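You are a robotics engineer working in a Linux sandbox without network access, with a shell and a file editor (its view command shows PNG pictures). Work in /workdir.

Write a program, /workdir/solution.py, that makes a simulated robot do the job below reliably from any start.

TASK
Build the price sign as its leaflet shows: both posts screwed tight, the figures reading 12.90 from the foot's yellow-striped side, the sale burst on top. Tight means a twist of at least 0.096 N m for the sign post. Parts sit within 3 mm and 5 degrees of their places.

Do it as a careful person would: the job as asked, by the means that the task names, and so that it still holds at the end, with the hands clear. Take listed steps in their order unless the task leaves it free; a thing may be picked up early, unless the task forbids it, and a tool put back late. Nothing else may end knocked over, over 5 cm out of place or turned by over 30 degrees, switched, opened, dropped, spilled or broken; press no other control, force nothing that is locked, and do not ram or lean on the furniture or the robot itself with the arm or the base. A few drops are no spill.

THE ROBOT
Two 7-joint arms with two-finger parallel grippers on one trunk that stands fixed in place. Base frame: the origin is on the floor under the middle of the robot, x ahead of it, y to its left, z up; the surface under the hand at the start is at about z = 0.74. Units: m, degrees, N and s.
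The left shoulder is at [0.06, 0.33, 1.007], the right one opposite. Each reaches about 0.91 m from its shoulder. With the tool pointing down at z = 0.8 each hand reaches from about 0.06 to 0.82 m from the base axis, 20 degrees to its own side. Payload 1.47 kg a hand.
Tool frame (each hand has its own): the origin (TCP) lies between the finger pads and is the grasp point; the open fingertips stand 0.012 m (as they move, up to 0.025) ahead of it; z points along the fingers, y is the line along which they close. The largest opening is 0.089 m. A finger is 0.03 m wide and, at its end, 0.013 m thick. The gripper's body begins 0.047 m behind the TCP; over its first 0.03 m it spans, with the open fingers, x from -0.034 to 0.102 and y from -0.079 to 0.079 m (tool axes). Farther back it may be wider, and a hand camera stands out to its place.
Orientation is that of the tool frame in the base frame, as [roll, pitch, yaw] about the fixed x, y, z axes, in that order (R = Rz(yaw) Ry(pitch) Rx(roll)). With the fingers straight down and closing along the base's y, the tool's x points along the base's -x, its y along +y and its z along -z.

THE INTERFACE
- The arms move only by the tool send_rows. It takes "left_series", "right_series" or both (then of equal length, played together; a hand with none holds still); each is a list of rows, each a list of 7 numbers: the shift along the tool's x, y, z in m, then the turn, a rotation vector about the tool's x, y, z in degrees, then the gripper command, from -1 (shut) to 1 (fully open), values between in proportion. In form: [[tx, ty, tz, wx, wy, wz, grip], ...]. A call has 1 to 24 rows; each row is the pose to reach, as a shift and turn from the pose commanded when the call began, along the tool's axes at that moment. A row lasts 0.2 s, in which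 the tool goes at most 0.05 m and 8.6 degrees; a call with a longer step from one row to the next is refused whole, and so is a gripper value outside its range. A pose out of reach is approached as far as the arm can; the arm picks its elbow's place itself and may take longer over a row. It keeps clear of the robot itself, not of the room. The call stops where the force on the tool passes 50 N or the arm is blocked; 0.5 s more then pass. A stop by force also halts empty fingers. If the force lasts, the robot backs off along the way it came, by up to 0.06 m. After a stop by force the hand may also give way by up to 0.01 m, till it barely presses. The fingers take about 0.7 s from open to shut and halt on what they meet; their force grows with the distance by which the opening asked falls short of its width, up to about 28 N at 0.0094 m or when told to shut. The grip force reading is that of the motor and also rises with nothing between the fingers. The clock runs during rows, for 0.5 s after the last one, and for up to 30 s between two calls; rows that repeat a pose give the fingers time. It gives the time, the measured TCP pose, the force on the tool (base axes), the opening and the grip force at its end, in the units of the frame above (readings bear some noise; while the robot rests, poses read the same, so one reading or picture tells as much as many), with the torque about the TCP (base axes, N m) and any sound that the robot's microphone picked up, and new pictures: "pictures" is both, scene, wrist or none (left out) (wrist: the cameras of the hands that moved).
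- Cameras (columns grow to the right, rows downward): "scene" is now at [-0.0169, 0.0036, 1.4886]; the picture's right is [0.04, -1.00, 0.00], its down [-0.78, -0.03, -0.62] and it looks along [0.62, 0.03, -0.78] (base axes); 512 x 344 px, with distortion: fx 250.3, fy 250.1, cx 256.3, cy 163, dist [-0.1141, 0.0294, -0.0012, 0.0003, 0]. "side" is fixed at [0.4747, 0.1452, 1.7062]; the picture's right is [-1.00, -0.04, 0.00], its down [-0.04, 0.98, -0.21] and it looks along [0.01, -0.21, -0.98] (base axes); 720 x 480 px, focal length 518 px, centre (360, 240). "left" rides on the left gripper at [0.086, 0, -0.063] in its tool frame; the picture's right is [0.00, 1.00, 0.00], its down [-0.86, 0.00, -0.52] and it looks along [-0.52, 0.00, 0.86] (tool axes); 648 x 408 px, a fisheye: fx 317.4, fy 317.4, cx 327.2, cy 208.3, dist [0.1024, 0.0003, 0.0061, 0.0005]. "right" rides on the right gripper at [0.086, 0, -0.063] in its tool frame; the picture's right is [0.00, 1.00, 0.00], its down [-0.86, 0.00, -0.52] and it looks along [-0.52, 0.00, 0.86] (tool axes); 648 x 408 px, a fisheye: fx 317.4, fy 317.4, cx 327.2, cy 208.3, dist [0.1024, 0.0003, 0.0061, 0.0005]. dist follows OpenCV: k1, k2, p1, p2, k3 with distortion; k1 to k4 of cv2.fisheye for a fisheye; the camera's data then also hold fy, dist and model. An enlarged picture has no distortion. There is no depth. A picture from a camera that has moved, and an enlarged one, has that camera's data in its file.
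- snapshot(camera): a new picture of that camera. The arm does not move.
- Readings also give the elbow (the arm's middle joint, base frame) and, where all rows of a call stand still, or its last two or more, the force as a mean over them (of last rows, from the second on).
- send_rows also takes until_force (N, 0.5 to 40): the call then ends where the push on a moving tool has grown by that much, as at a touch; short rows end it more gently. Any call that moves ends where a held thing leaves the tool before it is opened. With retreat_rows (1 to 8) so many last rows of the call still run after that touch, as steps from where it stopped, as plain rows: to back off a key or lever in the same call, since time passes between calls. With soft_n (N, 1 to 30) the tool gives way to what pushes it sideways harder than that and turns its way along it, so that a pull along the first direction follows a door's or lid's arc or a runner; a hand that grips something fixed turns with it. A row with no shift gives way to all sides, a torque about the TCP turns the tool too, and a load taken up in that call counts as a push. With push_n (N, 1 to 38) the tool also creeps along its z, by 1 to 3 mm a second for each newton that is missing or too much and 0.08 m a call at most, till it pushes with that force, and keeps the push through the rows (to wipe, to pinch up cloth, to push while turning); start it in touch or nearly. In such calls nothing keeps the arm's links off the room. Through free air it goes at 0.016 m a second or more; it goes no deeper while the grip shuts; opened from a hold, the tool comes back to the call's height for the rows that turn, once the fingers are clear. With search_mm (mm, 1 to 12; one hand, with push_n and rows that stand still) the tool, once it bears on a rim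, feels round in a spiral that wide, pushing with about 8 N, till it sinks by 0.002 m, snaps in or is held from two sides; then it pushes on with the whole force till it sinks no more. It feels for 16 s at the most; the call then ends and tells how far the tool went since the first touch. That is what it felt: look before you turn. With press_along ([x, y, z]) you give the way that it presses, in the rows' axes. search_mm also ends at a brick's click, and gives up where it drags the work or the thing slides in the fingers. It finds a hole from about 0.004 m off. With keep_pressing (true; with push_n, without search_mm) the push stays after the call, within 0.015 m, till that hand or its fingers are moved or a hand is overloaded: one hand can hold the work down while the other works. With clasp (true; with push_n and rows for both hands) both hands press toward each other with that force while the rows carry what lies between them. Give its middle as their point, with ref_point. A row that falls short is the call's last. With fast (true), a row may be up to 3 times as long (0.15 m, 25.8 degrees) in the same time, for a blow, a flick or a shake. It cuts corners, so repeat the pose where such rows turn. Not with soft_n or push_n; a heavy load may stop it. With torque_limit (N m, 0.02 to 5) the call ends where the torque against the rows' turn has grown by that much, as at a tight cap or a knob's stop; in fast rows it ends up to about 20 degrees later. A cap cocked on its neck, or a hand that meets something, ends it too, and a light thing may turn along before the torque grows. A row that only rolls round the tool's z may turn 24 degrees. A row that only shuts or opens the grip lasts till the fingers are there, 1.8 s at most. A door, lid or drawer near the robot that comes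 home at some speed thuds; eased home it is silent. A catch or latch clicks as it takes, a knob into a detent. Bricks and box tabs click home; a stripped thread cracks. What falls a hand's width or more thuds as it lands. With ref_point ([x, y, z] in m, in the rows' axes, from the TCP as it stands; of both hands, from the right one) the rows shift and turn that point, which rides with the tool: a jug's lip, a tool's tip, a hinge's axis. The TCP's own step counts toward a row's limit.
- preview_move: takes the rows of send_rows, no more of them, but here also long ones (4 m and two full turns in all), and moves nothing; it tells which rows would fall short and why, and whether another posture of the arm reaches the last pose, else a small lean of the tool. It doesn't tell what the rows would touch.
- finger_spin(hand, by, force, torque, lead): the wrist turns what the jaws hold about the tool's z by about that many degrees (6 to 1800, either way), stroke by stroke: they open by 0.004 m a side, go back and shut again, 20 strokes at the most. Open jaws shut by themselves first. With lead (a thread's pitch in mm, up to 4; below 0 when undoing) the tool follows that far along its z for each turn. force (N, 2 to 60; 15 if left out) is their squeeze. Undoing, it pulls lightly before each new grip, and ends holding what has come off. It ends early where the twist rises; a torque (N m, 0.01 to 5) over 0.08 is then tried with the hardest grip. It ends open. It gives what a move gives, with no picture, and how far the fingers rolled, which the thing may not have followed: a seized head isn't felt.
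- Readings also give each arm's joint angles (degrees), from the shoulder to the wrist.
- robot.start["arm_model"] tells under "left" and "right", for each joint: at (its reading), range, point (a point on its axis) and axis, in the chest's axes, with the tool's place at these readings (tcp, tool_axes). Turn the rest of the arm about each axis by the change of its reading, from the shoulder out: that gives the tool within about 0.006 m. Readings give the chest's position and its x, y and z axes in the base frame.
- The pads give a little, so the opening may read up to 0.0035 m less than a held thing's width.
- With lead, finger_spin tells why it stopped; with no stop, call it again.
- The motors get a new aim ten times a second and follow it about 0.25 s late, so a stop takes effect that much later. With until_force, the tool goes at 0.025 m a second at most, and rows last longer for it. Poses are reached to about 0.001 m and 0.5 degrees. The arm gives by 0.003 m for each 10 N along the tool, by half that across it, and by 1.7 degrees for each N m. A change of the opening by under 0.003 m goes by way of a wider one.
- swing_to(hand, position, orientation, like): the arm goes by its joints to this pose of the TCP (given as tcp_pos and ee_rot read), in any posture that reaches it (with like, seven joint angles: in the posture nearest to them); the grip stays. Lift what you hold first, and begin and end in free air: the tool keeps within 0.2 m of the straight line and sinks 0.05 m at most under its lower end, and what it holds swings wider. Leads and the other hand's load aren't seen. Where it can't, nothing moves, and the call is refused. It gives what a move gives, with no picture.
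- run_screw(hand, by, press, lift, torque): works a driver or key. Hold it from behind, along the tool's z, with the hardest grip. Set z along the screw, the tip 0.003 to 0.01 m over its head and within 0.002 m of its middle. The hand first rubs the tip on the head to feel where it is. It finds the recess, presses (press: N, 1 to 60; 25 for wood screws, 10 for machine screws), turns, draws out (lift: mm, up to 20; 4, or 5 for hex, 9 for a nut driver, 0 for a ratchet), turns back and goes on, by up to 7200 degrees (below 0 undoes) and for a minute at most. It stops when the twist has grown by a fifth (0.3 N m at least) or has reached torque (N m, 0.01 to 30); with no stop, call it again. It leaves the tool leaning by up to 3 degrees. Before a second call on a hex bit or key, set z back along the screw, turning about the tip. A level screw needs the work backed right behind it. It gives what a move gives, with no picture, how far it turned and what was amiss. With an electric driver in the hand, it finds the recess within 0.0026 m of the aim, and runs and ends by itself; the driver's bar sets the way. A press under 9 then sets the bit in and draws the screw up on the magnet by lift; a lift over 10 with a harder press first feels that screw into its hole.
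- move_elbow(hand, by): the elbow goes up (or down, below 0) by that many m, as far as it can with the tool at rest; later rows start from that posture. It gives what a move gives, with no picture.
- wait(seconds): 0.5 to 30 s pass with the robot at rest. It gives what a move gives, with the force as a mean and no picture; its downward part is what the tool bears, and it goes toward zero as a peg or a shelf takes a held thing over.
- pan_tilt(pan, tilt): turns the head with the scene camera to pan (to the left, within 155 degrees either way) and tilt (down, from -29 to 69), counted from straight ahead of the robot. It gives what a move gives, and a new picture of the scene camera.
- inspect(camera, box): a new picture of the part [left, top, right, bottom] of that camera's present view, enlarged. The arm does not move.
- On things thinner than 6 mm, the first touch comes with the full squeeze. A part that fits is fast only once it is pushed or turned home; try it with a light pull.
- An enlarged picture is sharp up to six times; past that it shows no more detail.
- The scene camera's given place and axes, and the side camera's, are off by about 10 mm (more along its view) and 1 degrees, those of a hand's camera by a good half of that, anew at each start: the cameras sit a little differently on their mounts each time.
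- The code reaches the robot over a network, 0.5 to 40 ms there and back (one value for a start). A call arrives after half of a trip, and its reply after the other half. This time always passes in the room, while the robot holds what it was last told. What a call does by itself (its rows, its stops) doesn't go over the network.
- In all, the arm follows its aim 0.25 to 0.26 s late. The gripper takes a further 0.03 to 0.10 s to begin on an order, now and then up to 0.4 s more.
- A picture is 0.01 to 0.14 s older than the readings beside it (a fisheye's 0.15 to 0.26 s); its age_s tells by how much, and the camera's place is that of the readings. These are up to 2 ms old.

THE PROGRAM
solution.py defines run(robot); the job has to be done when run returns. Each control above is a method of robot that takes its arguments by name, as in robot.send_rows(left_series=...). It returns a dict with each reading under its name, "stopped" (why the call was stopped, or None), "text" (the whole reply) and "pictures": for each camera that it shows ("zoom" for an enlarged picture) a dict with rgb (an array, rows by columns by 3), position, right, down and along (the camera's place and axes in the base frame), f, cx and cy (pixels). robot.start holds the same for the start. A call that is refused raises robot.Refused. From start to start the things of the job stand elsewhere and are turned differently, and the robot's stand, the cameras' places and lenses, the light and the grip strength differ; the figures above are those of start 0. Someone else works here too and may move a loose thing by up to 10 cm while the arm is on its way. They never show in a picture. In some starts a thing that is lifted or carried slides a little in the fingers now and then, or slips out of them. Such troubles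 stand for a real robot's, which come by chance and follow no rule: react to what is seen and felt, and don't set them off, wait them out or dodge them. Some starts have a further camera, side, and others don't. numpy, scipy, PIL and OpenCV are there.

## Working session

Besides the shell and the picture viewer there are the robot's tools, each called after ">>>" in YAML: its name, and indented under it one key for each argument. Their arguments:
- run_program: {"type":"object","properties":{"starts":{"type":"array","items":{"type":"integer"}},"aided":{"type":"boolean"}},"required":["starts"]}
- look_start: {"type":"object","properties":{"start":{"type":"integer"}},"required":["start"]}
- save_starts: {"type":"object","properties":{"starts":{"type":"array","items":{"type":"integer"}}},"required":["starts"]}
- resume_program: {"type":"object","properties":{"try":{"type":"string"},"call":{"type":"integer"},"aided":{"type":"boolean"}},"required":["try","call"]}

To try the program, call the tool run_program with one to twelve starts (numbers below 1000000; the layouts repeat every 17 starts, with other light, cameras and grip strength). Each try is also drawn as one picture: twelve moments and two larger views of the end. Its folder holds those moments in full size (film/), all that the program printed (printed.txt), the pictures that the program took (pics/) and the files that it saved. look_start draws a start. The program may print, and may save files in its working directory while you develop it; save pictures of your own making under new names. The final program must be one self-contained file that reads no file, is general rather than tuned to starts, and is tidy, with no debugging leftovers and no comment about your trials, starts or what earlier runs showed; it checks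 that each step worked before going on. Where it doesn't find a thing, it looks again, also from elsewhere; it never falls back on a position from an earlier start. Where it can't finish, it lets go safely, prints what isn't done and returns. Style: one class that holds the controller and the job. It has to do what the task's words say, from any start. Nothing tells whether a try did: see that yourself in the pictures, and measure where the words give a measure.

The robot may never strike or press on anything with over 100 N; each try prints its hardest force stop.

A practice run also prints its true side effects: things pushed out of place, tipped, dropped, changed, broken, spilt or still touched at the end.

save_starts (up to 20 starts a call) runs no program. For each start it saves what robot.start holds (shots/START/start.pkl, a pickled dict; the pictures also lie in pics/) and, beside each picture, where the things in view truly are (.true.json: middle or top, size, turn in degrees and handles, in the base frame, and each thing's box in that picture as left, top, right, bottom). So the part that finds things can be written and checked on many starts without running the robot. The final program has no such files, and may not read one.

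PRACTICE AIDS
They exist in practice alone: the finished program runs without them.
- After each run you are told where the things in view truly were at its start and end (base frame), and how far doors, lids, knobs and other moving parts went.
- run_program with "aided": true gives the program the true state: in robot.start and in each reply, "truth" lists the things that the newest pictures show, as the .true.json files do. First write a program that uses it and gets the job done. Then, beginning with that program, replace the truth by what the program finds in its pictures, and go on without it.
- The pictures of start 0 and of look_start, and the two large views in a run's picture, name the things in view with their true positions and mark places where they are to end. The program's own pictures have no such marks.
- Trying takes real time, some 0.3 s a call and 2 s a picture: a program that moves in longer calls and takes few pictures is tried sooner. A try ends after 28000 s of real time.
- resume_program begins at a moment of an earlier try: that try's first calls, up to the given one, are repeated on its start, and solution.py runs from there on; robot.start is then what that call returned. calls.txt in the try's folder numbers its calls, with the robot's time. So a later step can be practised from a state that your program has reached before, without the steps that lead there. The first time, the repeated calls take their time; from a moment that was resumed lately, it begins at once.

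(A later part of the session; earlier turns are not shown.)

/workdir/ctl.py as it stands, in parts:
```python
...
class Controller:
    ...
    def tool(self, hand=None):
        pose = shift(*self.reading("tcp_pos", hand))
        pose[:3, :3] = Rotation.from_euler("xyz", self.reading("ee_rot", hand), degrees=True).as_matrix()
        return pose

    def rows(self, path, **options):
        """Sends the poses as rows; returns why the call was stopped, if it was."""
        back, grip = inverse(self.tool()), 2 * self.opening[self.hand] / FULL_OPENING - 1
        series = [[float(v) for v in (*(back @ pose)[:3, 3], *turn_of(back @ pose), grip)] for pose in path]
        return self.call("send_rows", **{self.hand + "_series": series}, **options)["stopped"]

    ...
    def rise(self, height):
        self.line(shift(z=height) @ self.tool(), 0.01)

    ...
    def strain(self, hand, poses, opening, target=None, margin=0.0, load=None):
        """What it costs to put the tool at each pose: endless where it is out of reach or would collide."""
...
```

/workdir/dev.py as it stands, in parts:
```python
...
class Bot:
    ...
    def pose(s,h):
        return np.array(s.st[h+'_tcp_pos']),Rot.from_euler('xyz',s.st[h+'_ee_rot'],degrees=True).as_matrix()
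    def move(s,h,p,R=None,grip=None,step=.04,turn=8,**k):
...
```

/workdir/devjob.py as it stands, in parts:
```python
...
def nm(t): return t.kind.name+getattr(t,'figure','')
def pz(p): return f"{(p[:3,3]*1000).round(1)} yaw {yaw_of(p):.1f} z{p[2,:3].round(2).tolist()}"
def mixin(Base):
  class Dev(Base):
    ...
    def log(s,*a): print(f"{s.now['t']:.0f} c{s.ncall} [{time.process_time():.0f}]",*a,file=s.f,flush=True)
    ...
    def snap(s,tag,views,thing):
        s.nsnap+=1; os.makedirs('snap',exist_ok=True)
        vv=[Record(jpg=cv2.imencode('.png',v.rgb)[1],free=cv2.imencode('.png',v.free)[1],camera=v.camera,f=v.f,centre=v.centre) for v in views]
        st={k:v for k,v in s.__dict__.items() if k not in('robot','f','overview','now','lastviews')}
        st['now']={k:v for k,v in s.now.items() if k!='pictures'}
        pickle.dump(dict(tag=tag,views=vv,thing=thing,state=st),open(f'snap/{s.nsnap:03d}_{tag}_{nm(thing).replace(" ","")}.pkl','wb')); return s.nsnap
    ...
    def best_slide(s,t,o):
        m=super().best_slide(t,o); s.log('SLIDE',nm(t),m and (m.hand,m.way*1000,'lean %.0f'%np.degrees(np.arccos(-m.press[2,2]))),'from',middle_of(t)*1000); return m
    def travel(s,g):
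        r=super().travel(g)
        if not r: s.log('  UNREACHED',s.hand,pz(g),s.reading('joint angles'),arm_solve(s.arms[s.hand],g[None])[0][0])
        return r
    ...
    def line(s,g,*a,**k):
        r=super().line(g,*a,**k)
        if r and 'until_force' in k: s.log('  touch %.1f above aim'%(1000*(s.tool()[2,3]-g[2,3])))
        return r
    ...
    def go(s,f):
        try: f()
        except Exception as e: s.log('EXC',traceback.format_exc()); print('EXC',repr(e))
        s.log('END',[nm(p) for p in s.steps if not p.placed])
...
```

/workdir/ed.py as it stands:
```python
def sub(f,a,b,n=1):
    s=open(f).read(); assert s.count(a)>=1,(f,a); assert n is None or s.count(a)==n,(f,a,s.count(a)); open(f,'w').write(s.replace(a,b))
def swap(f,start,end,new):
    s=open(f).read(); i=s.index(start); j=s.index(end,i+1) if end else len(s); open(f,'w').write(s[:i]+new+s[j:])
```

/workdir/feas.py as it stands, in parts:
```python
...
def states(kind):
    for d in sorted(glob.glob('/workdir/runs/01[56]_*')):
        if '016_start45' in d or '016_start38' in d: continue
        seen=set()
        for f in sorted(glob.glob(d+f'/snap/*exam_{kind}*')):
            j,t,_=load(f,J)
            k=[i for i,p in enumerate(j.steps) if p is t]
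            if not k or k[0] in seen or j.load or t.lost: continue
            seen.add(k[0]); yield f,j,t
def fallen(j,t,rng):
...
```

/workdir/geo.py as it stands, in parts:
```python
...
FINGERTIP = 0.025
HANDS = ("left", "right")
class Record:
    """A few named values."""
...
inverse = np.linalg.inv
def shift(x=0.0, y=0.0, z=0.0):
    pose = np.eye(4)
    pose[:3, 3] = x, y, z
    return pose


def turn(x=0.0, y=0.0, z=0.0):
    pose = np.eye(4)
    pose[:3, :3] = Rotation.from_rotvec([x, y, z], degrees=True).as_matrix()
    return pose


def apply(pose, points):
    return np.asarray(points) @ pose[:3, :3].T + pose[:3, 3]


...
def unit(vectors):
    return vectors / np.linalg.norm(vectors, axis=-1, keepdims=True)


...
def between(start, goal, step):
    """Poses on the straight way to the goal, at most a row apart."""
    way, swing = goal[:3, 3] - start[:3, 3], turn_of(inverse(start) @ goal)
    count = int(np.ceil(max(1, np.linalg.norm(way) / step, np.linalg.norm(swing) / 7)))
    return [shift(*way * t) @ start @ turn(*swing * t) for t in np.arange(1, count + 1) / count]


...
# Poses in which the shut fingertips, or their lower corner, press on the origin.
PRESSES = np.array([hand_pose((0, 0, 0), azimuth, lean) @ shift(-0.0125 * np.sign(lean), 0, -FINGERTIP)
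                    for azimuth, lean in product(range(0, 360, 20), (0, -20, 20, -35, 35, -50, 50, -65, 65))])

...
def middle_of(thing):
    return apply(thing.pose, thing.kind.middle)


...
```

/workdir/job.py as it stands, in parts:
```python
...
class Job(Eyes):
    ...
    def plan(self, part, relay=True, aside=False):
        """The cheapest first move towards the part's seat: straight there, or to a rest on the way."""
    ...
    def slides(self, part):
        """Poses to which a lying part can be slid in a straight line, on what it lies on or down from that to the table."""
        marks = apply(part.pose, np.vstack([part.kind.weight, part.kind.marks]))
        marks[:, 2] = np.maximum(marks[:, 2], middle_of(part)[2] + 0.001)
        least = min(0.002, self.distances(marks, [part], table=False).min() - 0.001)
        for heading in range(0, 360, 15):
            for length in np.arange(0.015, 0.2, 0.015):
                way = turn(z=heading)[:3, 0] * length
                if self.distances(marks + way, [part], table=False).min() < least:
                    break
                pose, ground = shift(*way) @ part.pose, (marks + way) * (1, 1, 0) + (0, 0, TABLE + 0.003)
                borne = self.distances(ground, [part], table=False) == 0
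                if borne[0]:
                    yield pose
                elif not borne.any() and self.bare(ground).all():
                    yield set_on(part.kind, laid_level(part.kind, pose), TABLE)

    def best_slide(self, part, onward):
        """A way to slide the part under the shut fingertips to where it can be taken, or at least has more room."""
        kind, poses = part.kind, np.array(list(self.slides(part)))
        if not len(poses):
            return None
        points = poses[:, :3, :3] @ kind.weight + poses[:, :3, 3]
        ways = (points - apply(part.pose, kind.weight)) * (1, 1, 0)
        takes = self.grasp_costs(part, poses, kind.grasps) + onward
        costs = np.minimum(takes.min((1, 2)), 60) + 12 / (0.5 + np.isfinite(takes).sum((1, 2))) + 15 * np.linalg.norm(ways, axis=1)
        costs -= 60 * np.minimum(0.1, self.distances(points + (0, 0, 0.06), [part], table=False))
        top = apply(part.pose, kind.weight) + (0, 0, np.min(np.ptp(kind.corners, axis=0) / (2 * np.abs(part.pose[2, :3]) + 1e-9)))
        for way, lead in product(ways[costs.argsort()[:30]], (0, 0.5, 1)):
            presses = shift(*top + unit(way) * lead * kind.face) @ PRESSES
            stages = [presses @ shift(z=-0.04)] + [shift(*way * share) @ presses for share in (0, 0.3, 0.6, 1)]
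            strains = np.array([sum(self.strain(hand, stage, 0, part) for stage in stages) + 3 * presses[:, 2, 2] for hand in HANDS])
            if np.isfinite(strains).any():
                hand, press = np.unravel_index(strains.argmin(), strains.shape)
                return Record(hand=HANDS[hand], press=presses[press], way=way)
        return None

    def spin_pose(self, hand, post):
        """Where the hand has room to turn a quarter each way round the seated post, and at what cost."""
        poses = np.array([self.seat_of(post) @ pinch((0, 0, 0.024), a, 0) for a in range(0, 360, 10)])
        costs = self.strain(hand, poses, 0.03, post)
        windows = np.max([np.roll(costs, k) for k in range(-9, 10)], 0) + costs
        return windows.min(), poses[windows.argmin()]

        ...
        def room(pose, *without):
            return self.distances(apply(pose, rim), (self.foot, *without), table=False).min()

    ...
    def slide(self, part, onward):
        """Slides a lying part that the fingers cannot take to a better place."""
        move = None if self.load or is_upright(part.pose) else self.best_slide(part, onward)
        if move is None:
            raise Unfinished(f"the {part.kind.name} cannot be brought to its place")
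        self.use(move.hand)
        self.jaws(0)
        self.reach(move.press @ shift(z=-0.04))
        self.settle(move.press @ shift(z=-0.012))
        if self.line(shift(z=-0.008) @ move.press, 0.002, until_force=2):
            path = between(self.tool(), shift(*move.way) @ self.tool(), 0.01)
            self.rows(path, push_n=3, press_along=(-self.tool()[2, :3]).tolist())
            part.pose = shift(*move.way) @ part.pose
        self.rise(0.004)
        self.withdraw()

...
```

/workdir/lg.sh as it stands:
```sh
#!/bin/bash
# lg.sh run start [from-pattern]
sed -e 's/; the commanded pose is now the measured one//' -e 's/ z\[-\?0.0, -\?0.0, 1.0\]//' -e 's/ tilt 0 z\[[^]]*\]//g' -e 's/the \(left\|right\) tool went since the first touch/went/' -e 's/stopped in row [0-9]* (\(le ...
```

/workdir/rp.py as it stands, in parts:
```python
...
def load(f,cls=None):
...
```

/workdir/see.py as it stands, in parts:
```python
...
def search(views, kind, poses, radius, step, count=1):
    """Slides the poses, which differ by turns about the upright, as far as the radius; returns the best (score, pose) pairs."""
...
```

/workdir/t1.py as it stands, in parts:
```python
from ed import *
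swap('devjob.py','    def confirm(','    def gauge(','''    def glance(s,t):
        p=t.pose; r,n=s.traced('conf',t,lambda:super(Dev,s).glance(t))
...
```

```bash
cd /workdir && cat > t8.py <<'E'
import glob,re,numpy as np
for f in sorted(glob.glob('runs/0[12]*/log.txt')):
    L=open(f).read().split('\n')
    for i,l in enumerate(L):
        m=re.search(r"SLIDE (\w+) \('(\w+)', array\(\[(.*?)\]\), 'lean (\d+)'\) from \[(.*?)\]",l)
        if not m: continue
        way=np.array(m[3].split(','),float); fr=np.array(m[5].split(),float)
        prev=next((x for x in L[i::-1] if ' exam ' in x and m[1] in x and 'True' in x),None)
        nxt=next((x for x in L[i:] if ' exam ' in x and m[1] in x and 'True' in x),None)
        tch=next((x for x in L[i+1:i+6] if 'touch' in x),'')
        if not nxt or not prev: print(f,'none');continue
        g=lambda x:np.array(re.search(r'share [\d.]+ \[(.*?)\]',x)[1].split(),float)
        print(f[5:-8],m[1],'lean',m[4],'z',fr[2],'way',way[:2].round(),'moved',(g(nxt)-g(prev)).round(),tch[-22:])
E
python t8.py; cat juggle.py jg.sh
```

```text
021_start0 post lean 0 z 757.7 way [-21.  21.] moved [ 0. -0. -1.] 
021_start2 tile1 lean 0 z 742.3 way [ 8. 29.] moved [ 7. 19.  0.]    touch 7.6 above aim
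021_start3 tile1 lean 0 z 753.9 way [30. 52.] moved [-0. -1. -0.]   touch 10.8 above aim
021_start3 burst lean 35 z 756.0 way [21. 21.] moved [ 6.  3. -0.]    touch 9.6 above aim
021_start3 rail lean 0 z 750.8 way [-32.  32.] moved [-32.  31.   0.] 
021_start8 tile1 lean 0 z 742.3 way [-32.  32.] moved [-16.  17.   0.]    touch 7.8 above aim
021_start8 rail lean 35 z 750.8 way [-101.  -27.] moved [-85. -27.   0.] 
021_start8 post lean 20 z 753.5 way [ -0. -30.] moved [ 0. -1. -0.] 
028_start66 post lean 0 z 750.0 way [-26. -15.] moved [-21. -13.   0.]    touch 7.1 above aim
029_start77 tile0 lean 35 z 758.3 way [  75. -130.] moved [-0. -0.  0.] 
029_start77 tile0 lean 50 z 758.3 way [  75. -130.] moved [ 5. -7.  0.]   touch 10.0 above aim
029_start77 tile0 lean 35 z 758.3 way [  60. -104.] moved [ 6. -8.  0.]   touch 10.2 above aim
029_start77 tile0 lean 50 z 758.3 way [ 96. -96.] moved [ 2. -2.  0.]   touch 10.8 above aim
"""practice harness: drops parts on purpose and lets the job's own code fetch them"""
from devjob import *
class Juggle(Dev):
    def drop(s,part,rng):
        move=s.plan(part); s.use(move.hand); s.take(part,move)
        a=s.tool(); b=shift(z=part.kind.depth+HOVER)@part.real_seat@s.load.grasp
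        t=rng.uniform(0.1,0.9); g=shift(*((b-a)[:3,3]*t))@shift(z=0.02)@a@turn(z=rng.uniform(-40,40))@turn(x=30*(part is s.rail))
        try: s.travel(g)
        except Mishap: return
        s.log('DROP',nm(part),pz(part.pose))
        s.opening[s.hand]=s.load.width+0.004
        try:
            ld,s.load=s.load,None; s.rows([s.tool()@shift(*rng.normal(0,.004,3))@turn(*rng.normal(0,2.5,3))]); s.opening[s.hand]=0; s.rows([s.tool()]*3); s.load=ld; ld.width=1; s.rows([s.tool()])
        except Mishap as e: pass
    def juggle(s,names,force=False):
        rng=np.random.default_rng(int(os.getcwd().split('start')[-1]))
        s.survey(); s.lay_out()
        for p in s.steps: p.real_seat=s.foot.pose@(p.seat if p.base is s.foot else s.rail.seat@p.seat)
        by=dict(p=s.posts[0],q=s.posts[1],r=s.rail,b=s.burst,**s.tiles)
        for n in names:
            part=by[n]; trouble=True; once=force
            try:
                s.use(s.plan(part).hand); s.locate(part); s.drop(part,rng)
            except (Mishap,Unfinished) as e: s.log('MISHAP in drop',e)
            for i in range(12):
                try:
                    if trouble:
                        if not s.load: s.set_down()
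                        trouble=False
                    if not s.load:
                        s.locate(part)
                        if part.pose[2,2]>.9 and (part is s.rail or any(np.linalg.norm((b-part.pose)[:3,3])<.004 for b in s.berths(part))): s.log('RESCUED',nm(part),i); break
                    move=s.plan(part,aside=True)
                    if np.isinf(move.cost) or once and not s.load and not is_upright(part.pose):
                        once=False; s.slide(part,move.onward); continue
                    s.use(move.hand)
                    if not s.load: s.take(part,move)
                    s.put(part,move)
                except (Mishap,s.robot.Refused) as e: s.log('MISHAP',e); trouble=True
                except Unfinished as e:
                    s.log('FAILED',nm(part),e); s.set_down(); break
            else: s.log('FAILED',nm(part),'rounds'); s.set_down()
        s.park()
#!/bin/bash
for s in "${@:2}"; do echo "== $s"; ./lg.sh $1 $s 200 | awk '/DROP/{p=1} p{print} /RESCUED|FAILED/{p=0}' | grep -v "touch\|heard\|conf .* None" | sed -e 's/^[0-9]* c[0-9]* \[[0-9]*\] //' -e 's/\(\.[0-9]\)[0-9]*/\1/g' | cut -c1-165; done
```

```bash
cd /workdir && cat > /tmp/e.py <<'E'
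from ed import *
swap('job.py','''        top = apply(part.pose, kind.weight) + (0, 0, np.min''','''    def spin_pose''','''        for lead, way in product((None, 0, 0.5, 1), ways[costs.argsort()[:30]]):
            presses = shift(*self.bearing_point(part, unit(way), lead)) @ PRESSES
            behind = lead is None
            way = way + 0.01 * behind * unit(way)
            stages = [(presses @ shift(z=-0.04), None), (presses, None if behind else part)]
            stages += [(shift(*way * share) @ presses, part) for share in (0.2, 0.4, 0.7, 1)]
            strains = np.array([sum(self.strain(hand, stage, 0, target) for stage, target in stages) + 3 * presses[:, 2, 2] for hand in HANDS])
            if np.isfinite(strains).any():
                hand, press = np.unravel_index(strains.argmin(), strains.shape)
                return Record(hand=HANDS[hand], press=presses[press], way=way, behind=behind)
        return None

''')
sub('job.py','''    def best_slide(self, part, onward):
        """A way to slide the part under the shut fingertips to where it can be taken, or at least has more room."""''','''    def bearing_point(self, part, heading, lead):
        """Where the fingertips go to move a lying part: on top of it, that far towards its leading edge, or with no lead behind it."""
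        kind, centre = part.kind, apply(part.pose, part.kind.weight)
        half_height = np.min(np.ptp(kind.corners, axis=0) / (2 * np.abs(part.pose[2, :3]) + 1e-9))
        if lead is not None:
            return centre + heading * lead * kind.face + (0, 0, half_height)
        marks = apply(part.pose, kind.marks) - centre
        in_line = marks[np.abs(np.cross(marks, heading)[:, 2]) < 0.014]
        return centre + heading * (np.min(in_line @ heading, initial=0) - 0.012) + (0, 0, 0.002 - half_height)

    def best_slide(self, part, onward):
        """A way to slide the part with the shut fingertips to where it can be taken, or at least has more room."""''')
swap('job.py','''        if self.line(shift(z=-0.008) @ move.press, 0.002''','''        self.rise(0.004)''','''        touched = self.line(shift(z=-0.006) @ move.press, 0.002, until_force=2)
        if move.behind:
            self.rise(0.001 if touched else 0.006)
            self.line(shift(*move.way) @ self.tool(), 0.005, until_force=8)
        elif touched:
            path = between(self.tool(), shift(*move.way) @ self.tool(), 0.007)
            self.rows(path, push_n=3, press_along=(-self.tool()[2, :3]).tolist())
        part.pose = shift(*move.way * (0.8 if move.behind else 0.4)) @ part.pose
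''')
sub('job.py','np.arange(0.015, 0.2, 0.015)','np.arange(0.015, 0.16, 0.015)')
sub('geo.py','shift(-0.0125 * np.sign(lean), 0, -FINGERTIP)','shift(-0.015 * np.sign(lean), 0, -FINGERTIP)')
sub('devjob.py',"m and (m.hand,m.way*1000,","m and m.behind and 'BEHIND' or '',m and (m.hand,m.way*1000,")
E
PYTHONPATH=. python /tmp/e.py; cat > t9.py <<'E'
from feas import *
for run,st,n in ((29,77,55),(29,77,58),(29,77,59),(28,66,9)):
    j,t,vs=load(path(run,st,n),J); t0=time.time()
    if n==59: t.pose=shift(.5825,.053,.7583)@turn(z=104.5)@turn(x=-90)
    m=j.plan(t); s=j.best_slide(t,m.onward)
    print(n,m.cost,middle_of(t)*1000,s and (s.behind,s.hand,s.way*1000,pz(s.press)),time.time()-t0)
rng=np.random.default_rng(1)
for kind in ('tile','burst','post'):
  for f,j,t in list(states(kind))[:14]:
    home=t.pose
    for k in range(3):
        t.pose=home; t.pose=fallen(j,t,rng); m=j.plan(t)
        if np.isinf(m.cost):
            t0=time.time(); s=j.best_slide(t,m.onward)
            print(nm(t),(inverse(j.foot.pose)@t.pose@np.r_[t.kind.middle,1])[:3]*1000,s and (s.behind,s.hand,s.way*1000,'lean %.0f'%np.degrees(np.arccos(-s.press[2,2]))),'%.1fs'%(time.time()-t0),flush=True)
E
sed -i 's/runs\/01\[56\]_\*/runs\/029_*/' feas.py; timeout 570 python t9.py
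```

```text
55 inf [541.836  67.767 758.25 ] (True, 'right', array([-67.615,  18.117,   0.   ]), '[593.1  42.1 782.2] yaw 120.0 z[0.91, 0.0, -0.42]') 7.48246431350708
58 14.871459060978037 [606.592 -45.729 758.25 ] (True, 'right', array([ 21.651, -12.5  ,  -0.   ]), '[564.9 -18.4 786.6] yaw -60.0 z[-0.34, 0.0, -0.94]') 3.3260884284973145
59 32.33678994622046 [555.392  45.989 758.3  ] (True, 'right', array([ 57.5  , -99.593,  -0.   ]), '[547.   60.5 782.2] yaw 120.0 z[0.91, 0.0, -0.42]') 2.9055302143096924
9 inf [573.642 202.379 750.   ] (True, 'left', array([25.882, 96.593, -0.   ]), '[554.6 152.5 770.6] yaw -20.0 z[-0.34, 0.0, -0.94]') 7.214659929275513
tile1 [-125.652   -0.249    2.45 ] (True, 'right', array([-53.126, -14.235,  -0.   ]), 'lean 50') 6.4s
tile1 [ -5.91  -16.049  18.45 ] (False, 'left', array([-95.459, -95.459,  -0.   ]), 'lean 50') 9.0s
tile2 [-29.893 -23.507  18.45 ] (True, 'left', array([25.,  0.,  0.]), 'lean 50') 7.0s
tile9 [11.24 -0.74 18.45] (False, 'right', array([-150.,    0.,   -0.]), 'lean 50') 8.4s
tile1 [-82.384 -35.428  18.45 ] (False, 'right', array([  31.058, -115.911,   -0.   ]), 'lean 50') 10.3s
tile2 [-97.714 -31.984  18.45 ] (False, 'right', array([ 52.5  , -90.933,  -0.   ]), 'lean 50') 7.5s
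tile2 [-137.765   12.74     2.45 ] (True, 'right', array([ 53.126, -14.235,  -0.   ]), 'lean 20') 2.3s
tile9 [-6.898 16.976 18.45 ] (False, 'left', array([-120.,    0.,   -0.]), 'lean 35') 8.3s
tile2 [-83.905  42.907  18.45 ] (False, 'right', array([-101.422,   27.176,    0.   ]), 'lean 65') 12.4s
burst [ 24.864 -31.51   18.2  ] (True, 'left', array([-38.637, -10.353,   0.   ]), 'lean 0') 0.7s
burst [27.012 11.204 18.2  ] (True, 'left', array([-25.882,  96.593,   0.   ]), 'lean 65') 6.7s
burst [-59.276 -27.575  18.2  ] (False, 'right', array([90.,  0., -0.]), 'lean 65') 2.9s
burst [-106.836 -180.599    2.2  ] (True, 'right', array([17.678, 17.678, -0.   ]), 'lean 50') 0.9s
burst [ -96.265 -206.179    2.2  ] None 13.6s
burst [ -73.643 -101.004    2.2  ] (True, 'left', array([-25.882,  96.593,  -0.   ]), 'lean 20') 0.4s
burst [85.271 32.894 18.2  ] (False, 'right', array([ 45.   , -77.942,  -0.   ]), 'lean 65') 3.7s
burst [-29.671 -27.42   18.2  ] (True, 'left', array([ 21.651, -12.5  ,   0.   ]), 'lean 20') 3.1s
burst [-32.873  28.504  18.2  ] None 9.6s
burst [190.411  14.683   2.2  ] (True, 'right', array([38.891, 38.891, -0.   ]), 'lean 35') 0.3s
burst [ 69.235 -24.601  18.2  ] (True, 'left', array([112.583, -65.   ,  -0.   ]), 'lean 65') 4.4s
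burst [-21.058 -11.065  18.2  ] (False, 'right', array([ -34.941, -130.4  ,   -0.   ]), 'lean 65') 6.4s
burst [ 0.45   5.863 18.2  ] (True, 'left', array([-25.,   0.,   0.]), 'lean 65') 1.4s
burst [-171.116 -134.592    2.2  ] (True, 'right', array([-42.5  ,  73.612,  -0.   ]), 'lean 50') 0.4s
burst [-136.475  -92.402    2.2  ] (True, 'right', array([-17.678,  17.678,  -0.   ]), 'lean 35') 0.9s
burst [-237.787   -8.023    2.2  ] (True, 'right', array([ 21.651, -12.5  ,  -0.   ]), 'lean 50') 1.0s
burst [ 170.341 -108.685    2.2  ] (True, 'right', array([-27.5  , -47.631,  -0.   ]), 'lean 50') 0.8s
burst [ 38.156 -18.393  18.2  ] (True, 'left', array([ 10.353, -38.637,   0.   ]), 'lean 35') 2.7s
burst [  4.883 -34.999  18.2  ] (True, 'left', array([17.678, 17.678,  0.   ]), 'lean 20') 0.3s
burst [44.145 23.493 18.2  ] (True, 'right', array([-65.   , 112.583,   0.   ]), 'lean 65') 4.9s
burst [35.701 15.689 18.2  ] (False, 'left', array([-135.,    0.,    0.]), 'lean 50') 22.7s
burst [ 42.907 -41.335  18.2  ] (True, 'right', array([ 50.   , -86.603,  -0.   ]), 'lean 65') 1.7s
```

```bash
cd /workdir && cat > /tmp/e.py <<'E'
from ed import *
swap('job.py','''        for lead, way in product((None, 0, 0.5, 1)''','''            if np.isfinite(strains).any():''','''        for lead, way in product((None, 0, 0.5, 1), ways[costs.argsort()[:max(30, np.isfinite(takes).any((1, 2)).sum())]]):
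            presses = shift(*self.bearing_point(part, unit(way), lead)) @ PRESSES
            behind = lead is None
            way = way + 0.01 * behind * unit(way)
            stages = [(presses, None if behind else part), (presses @ shift(z=-0.04), None)]
            stages += [(shift(*way * share) @ presses, part) for share in (1, 0.7, 0.4, 0.2)]
            strains = np.tile(3 * presses[:, 2, 2], (len(HANDS), 1))
            for (hand, strain), (stage, target) in product(zip(HANDS, strains), stages):
                if (open_to := np.isfinite(strain)).any():
                    strain[open_to] += self.strain(hand, stage[open_to], 0, target)
''')
sub('geo.py','-50, 50, -65, 65))])','-50, 50, -65, 65, -75, 75))])')
E
PYTHONPATH=. python /tmp/e.py; timeout 570 python t9.py | grep -v "True"
```

```text
tile1 [-82.384 -35.428  18.45 ] (False, 'right', array([  31.058, -115.911,   -0.   ]), 'lean 50') 3.5s
tile2 [-83.905  42.907  18.45 ] (False, 'right', array([-101.422,   27.176,    0.   ]), 'lean 65') 3.1s
burst [-59.276 -27.575  18.2  ] (False, 'right', array([90.,  0., -0.]), 'lean 65') 1.0s
burst [ -96.265 -206.179    2.2  ] None 2.8s
burst [85.271 32.894 18.2  ] (False, 'right', array([ 45.   , -77.942,  -0.   ]), 'lean 65') 0.9s
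burst [-32.873  28.504  18.2  ] None 1.9s
burst [-21.058 -11.065  18.2  ] (False, 'right', array([ -34.941, -130.4  ,   -0.   ]), 'lean 65') 1.9s
burst [35.701 15.689 18.2  ] (False, 'left', array([-135.,    0.,    0.]), 'lean 50') 11.6s
```

```bash
cd /workdir && cat > drops.py <<'E'
"""practice harness: the whole job, with some parts let fall on the way so that fetching them is exercised"""
from devjob import *
class Drops(Dev):
    def lay_out(s):
        super().lay_out(); n=int(os.getcwd().split('start')[-1]); s.rng=np.random.default_rng(n)
        s.todrop=[s.steps[3+s.rng.integers(4)],[s.burst,s.rail,s.burst,s.posts[1]][n%4]]
    def put(s,part,move):
        if move.final and any(p is part for p in s.todrop):
            s.todrop=[p for p in s.todrop if p is not part]; rng=s.rng
            a=s.tool(); b=shift(z=part.kind.depth+HOVER+.02)@move.goal@s.load.grasp
            for _ in range(20):
                g=shift(*((a-b)[:3,3]*(1,1,0)*rng.uniform(0,0.7)**1.5))@shift(*rng.normal(0,.012,2))@b@turn(z=rng.uniform(-25,25))
                if np.isfinite(s.strain(s.hand,g[None],0,margin=.01,load=s.load))[0]: break
            s.travel(g); s.log('DROP',nm(part),pz(part.pose))
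            s.opening[s.hand]=s.load.width+0.004
            ld,s.load=s.load,None; s.rows([s.tool()@shift(*rng.normal(0,.004,3))@turn(*rng.normal(0,2.5,3))]); s.opening[s.hand]=0; s.rows([s.tool()]*3); s.load=ld; ld.width=1; s.rows([s.tool()])
        return super().put(part,move)
E
cat > solution.py <<'E'
import sys; sys.path.insert(0,'/workdir')
from drops import *
def run(robot):
    d=Drops(robot); d.go(d.run)
E
sed -i "s/if k not in('robot','f','overview','now','lastviews')/if k not in('robot','f','now','lastviews','overview','rng')/" devjob.py; python -c "import drops"
```

```text
(no output)
```

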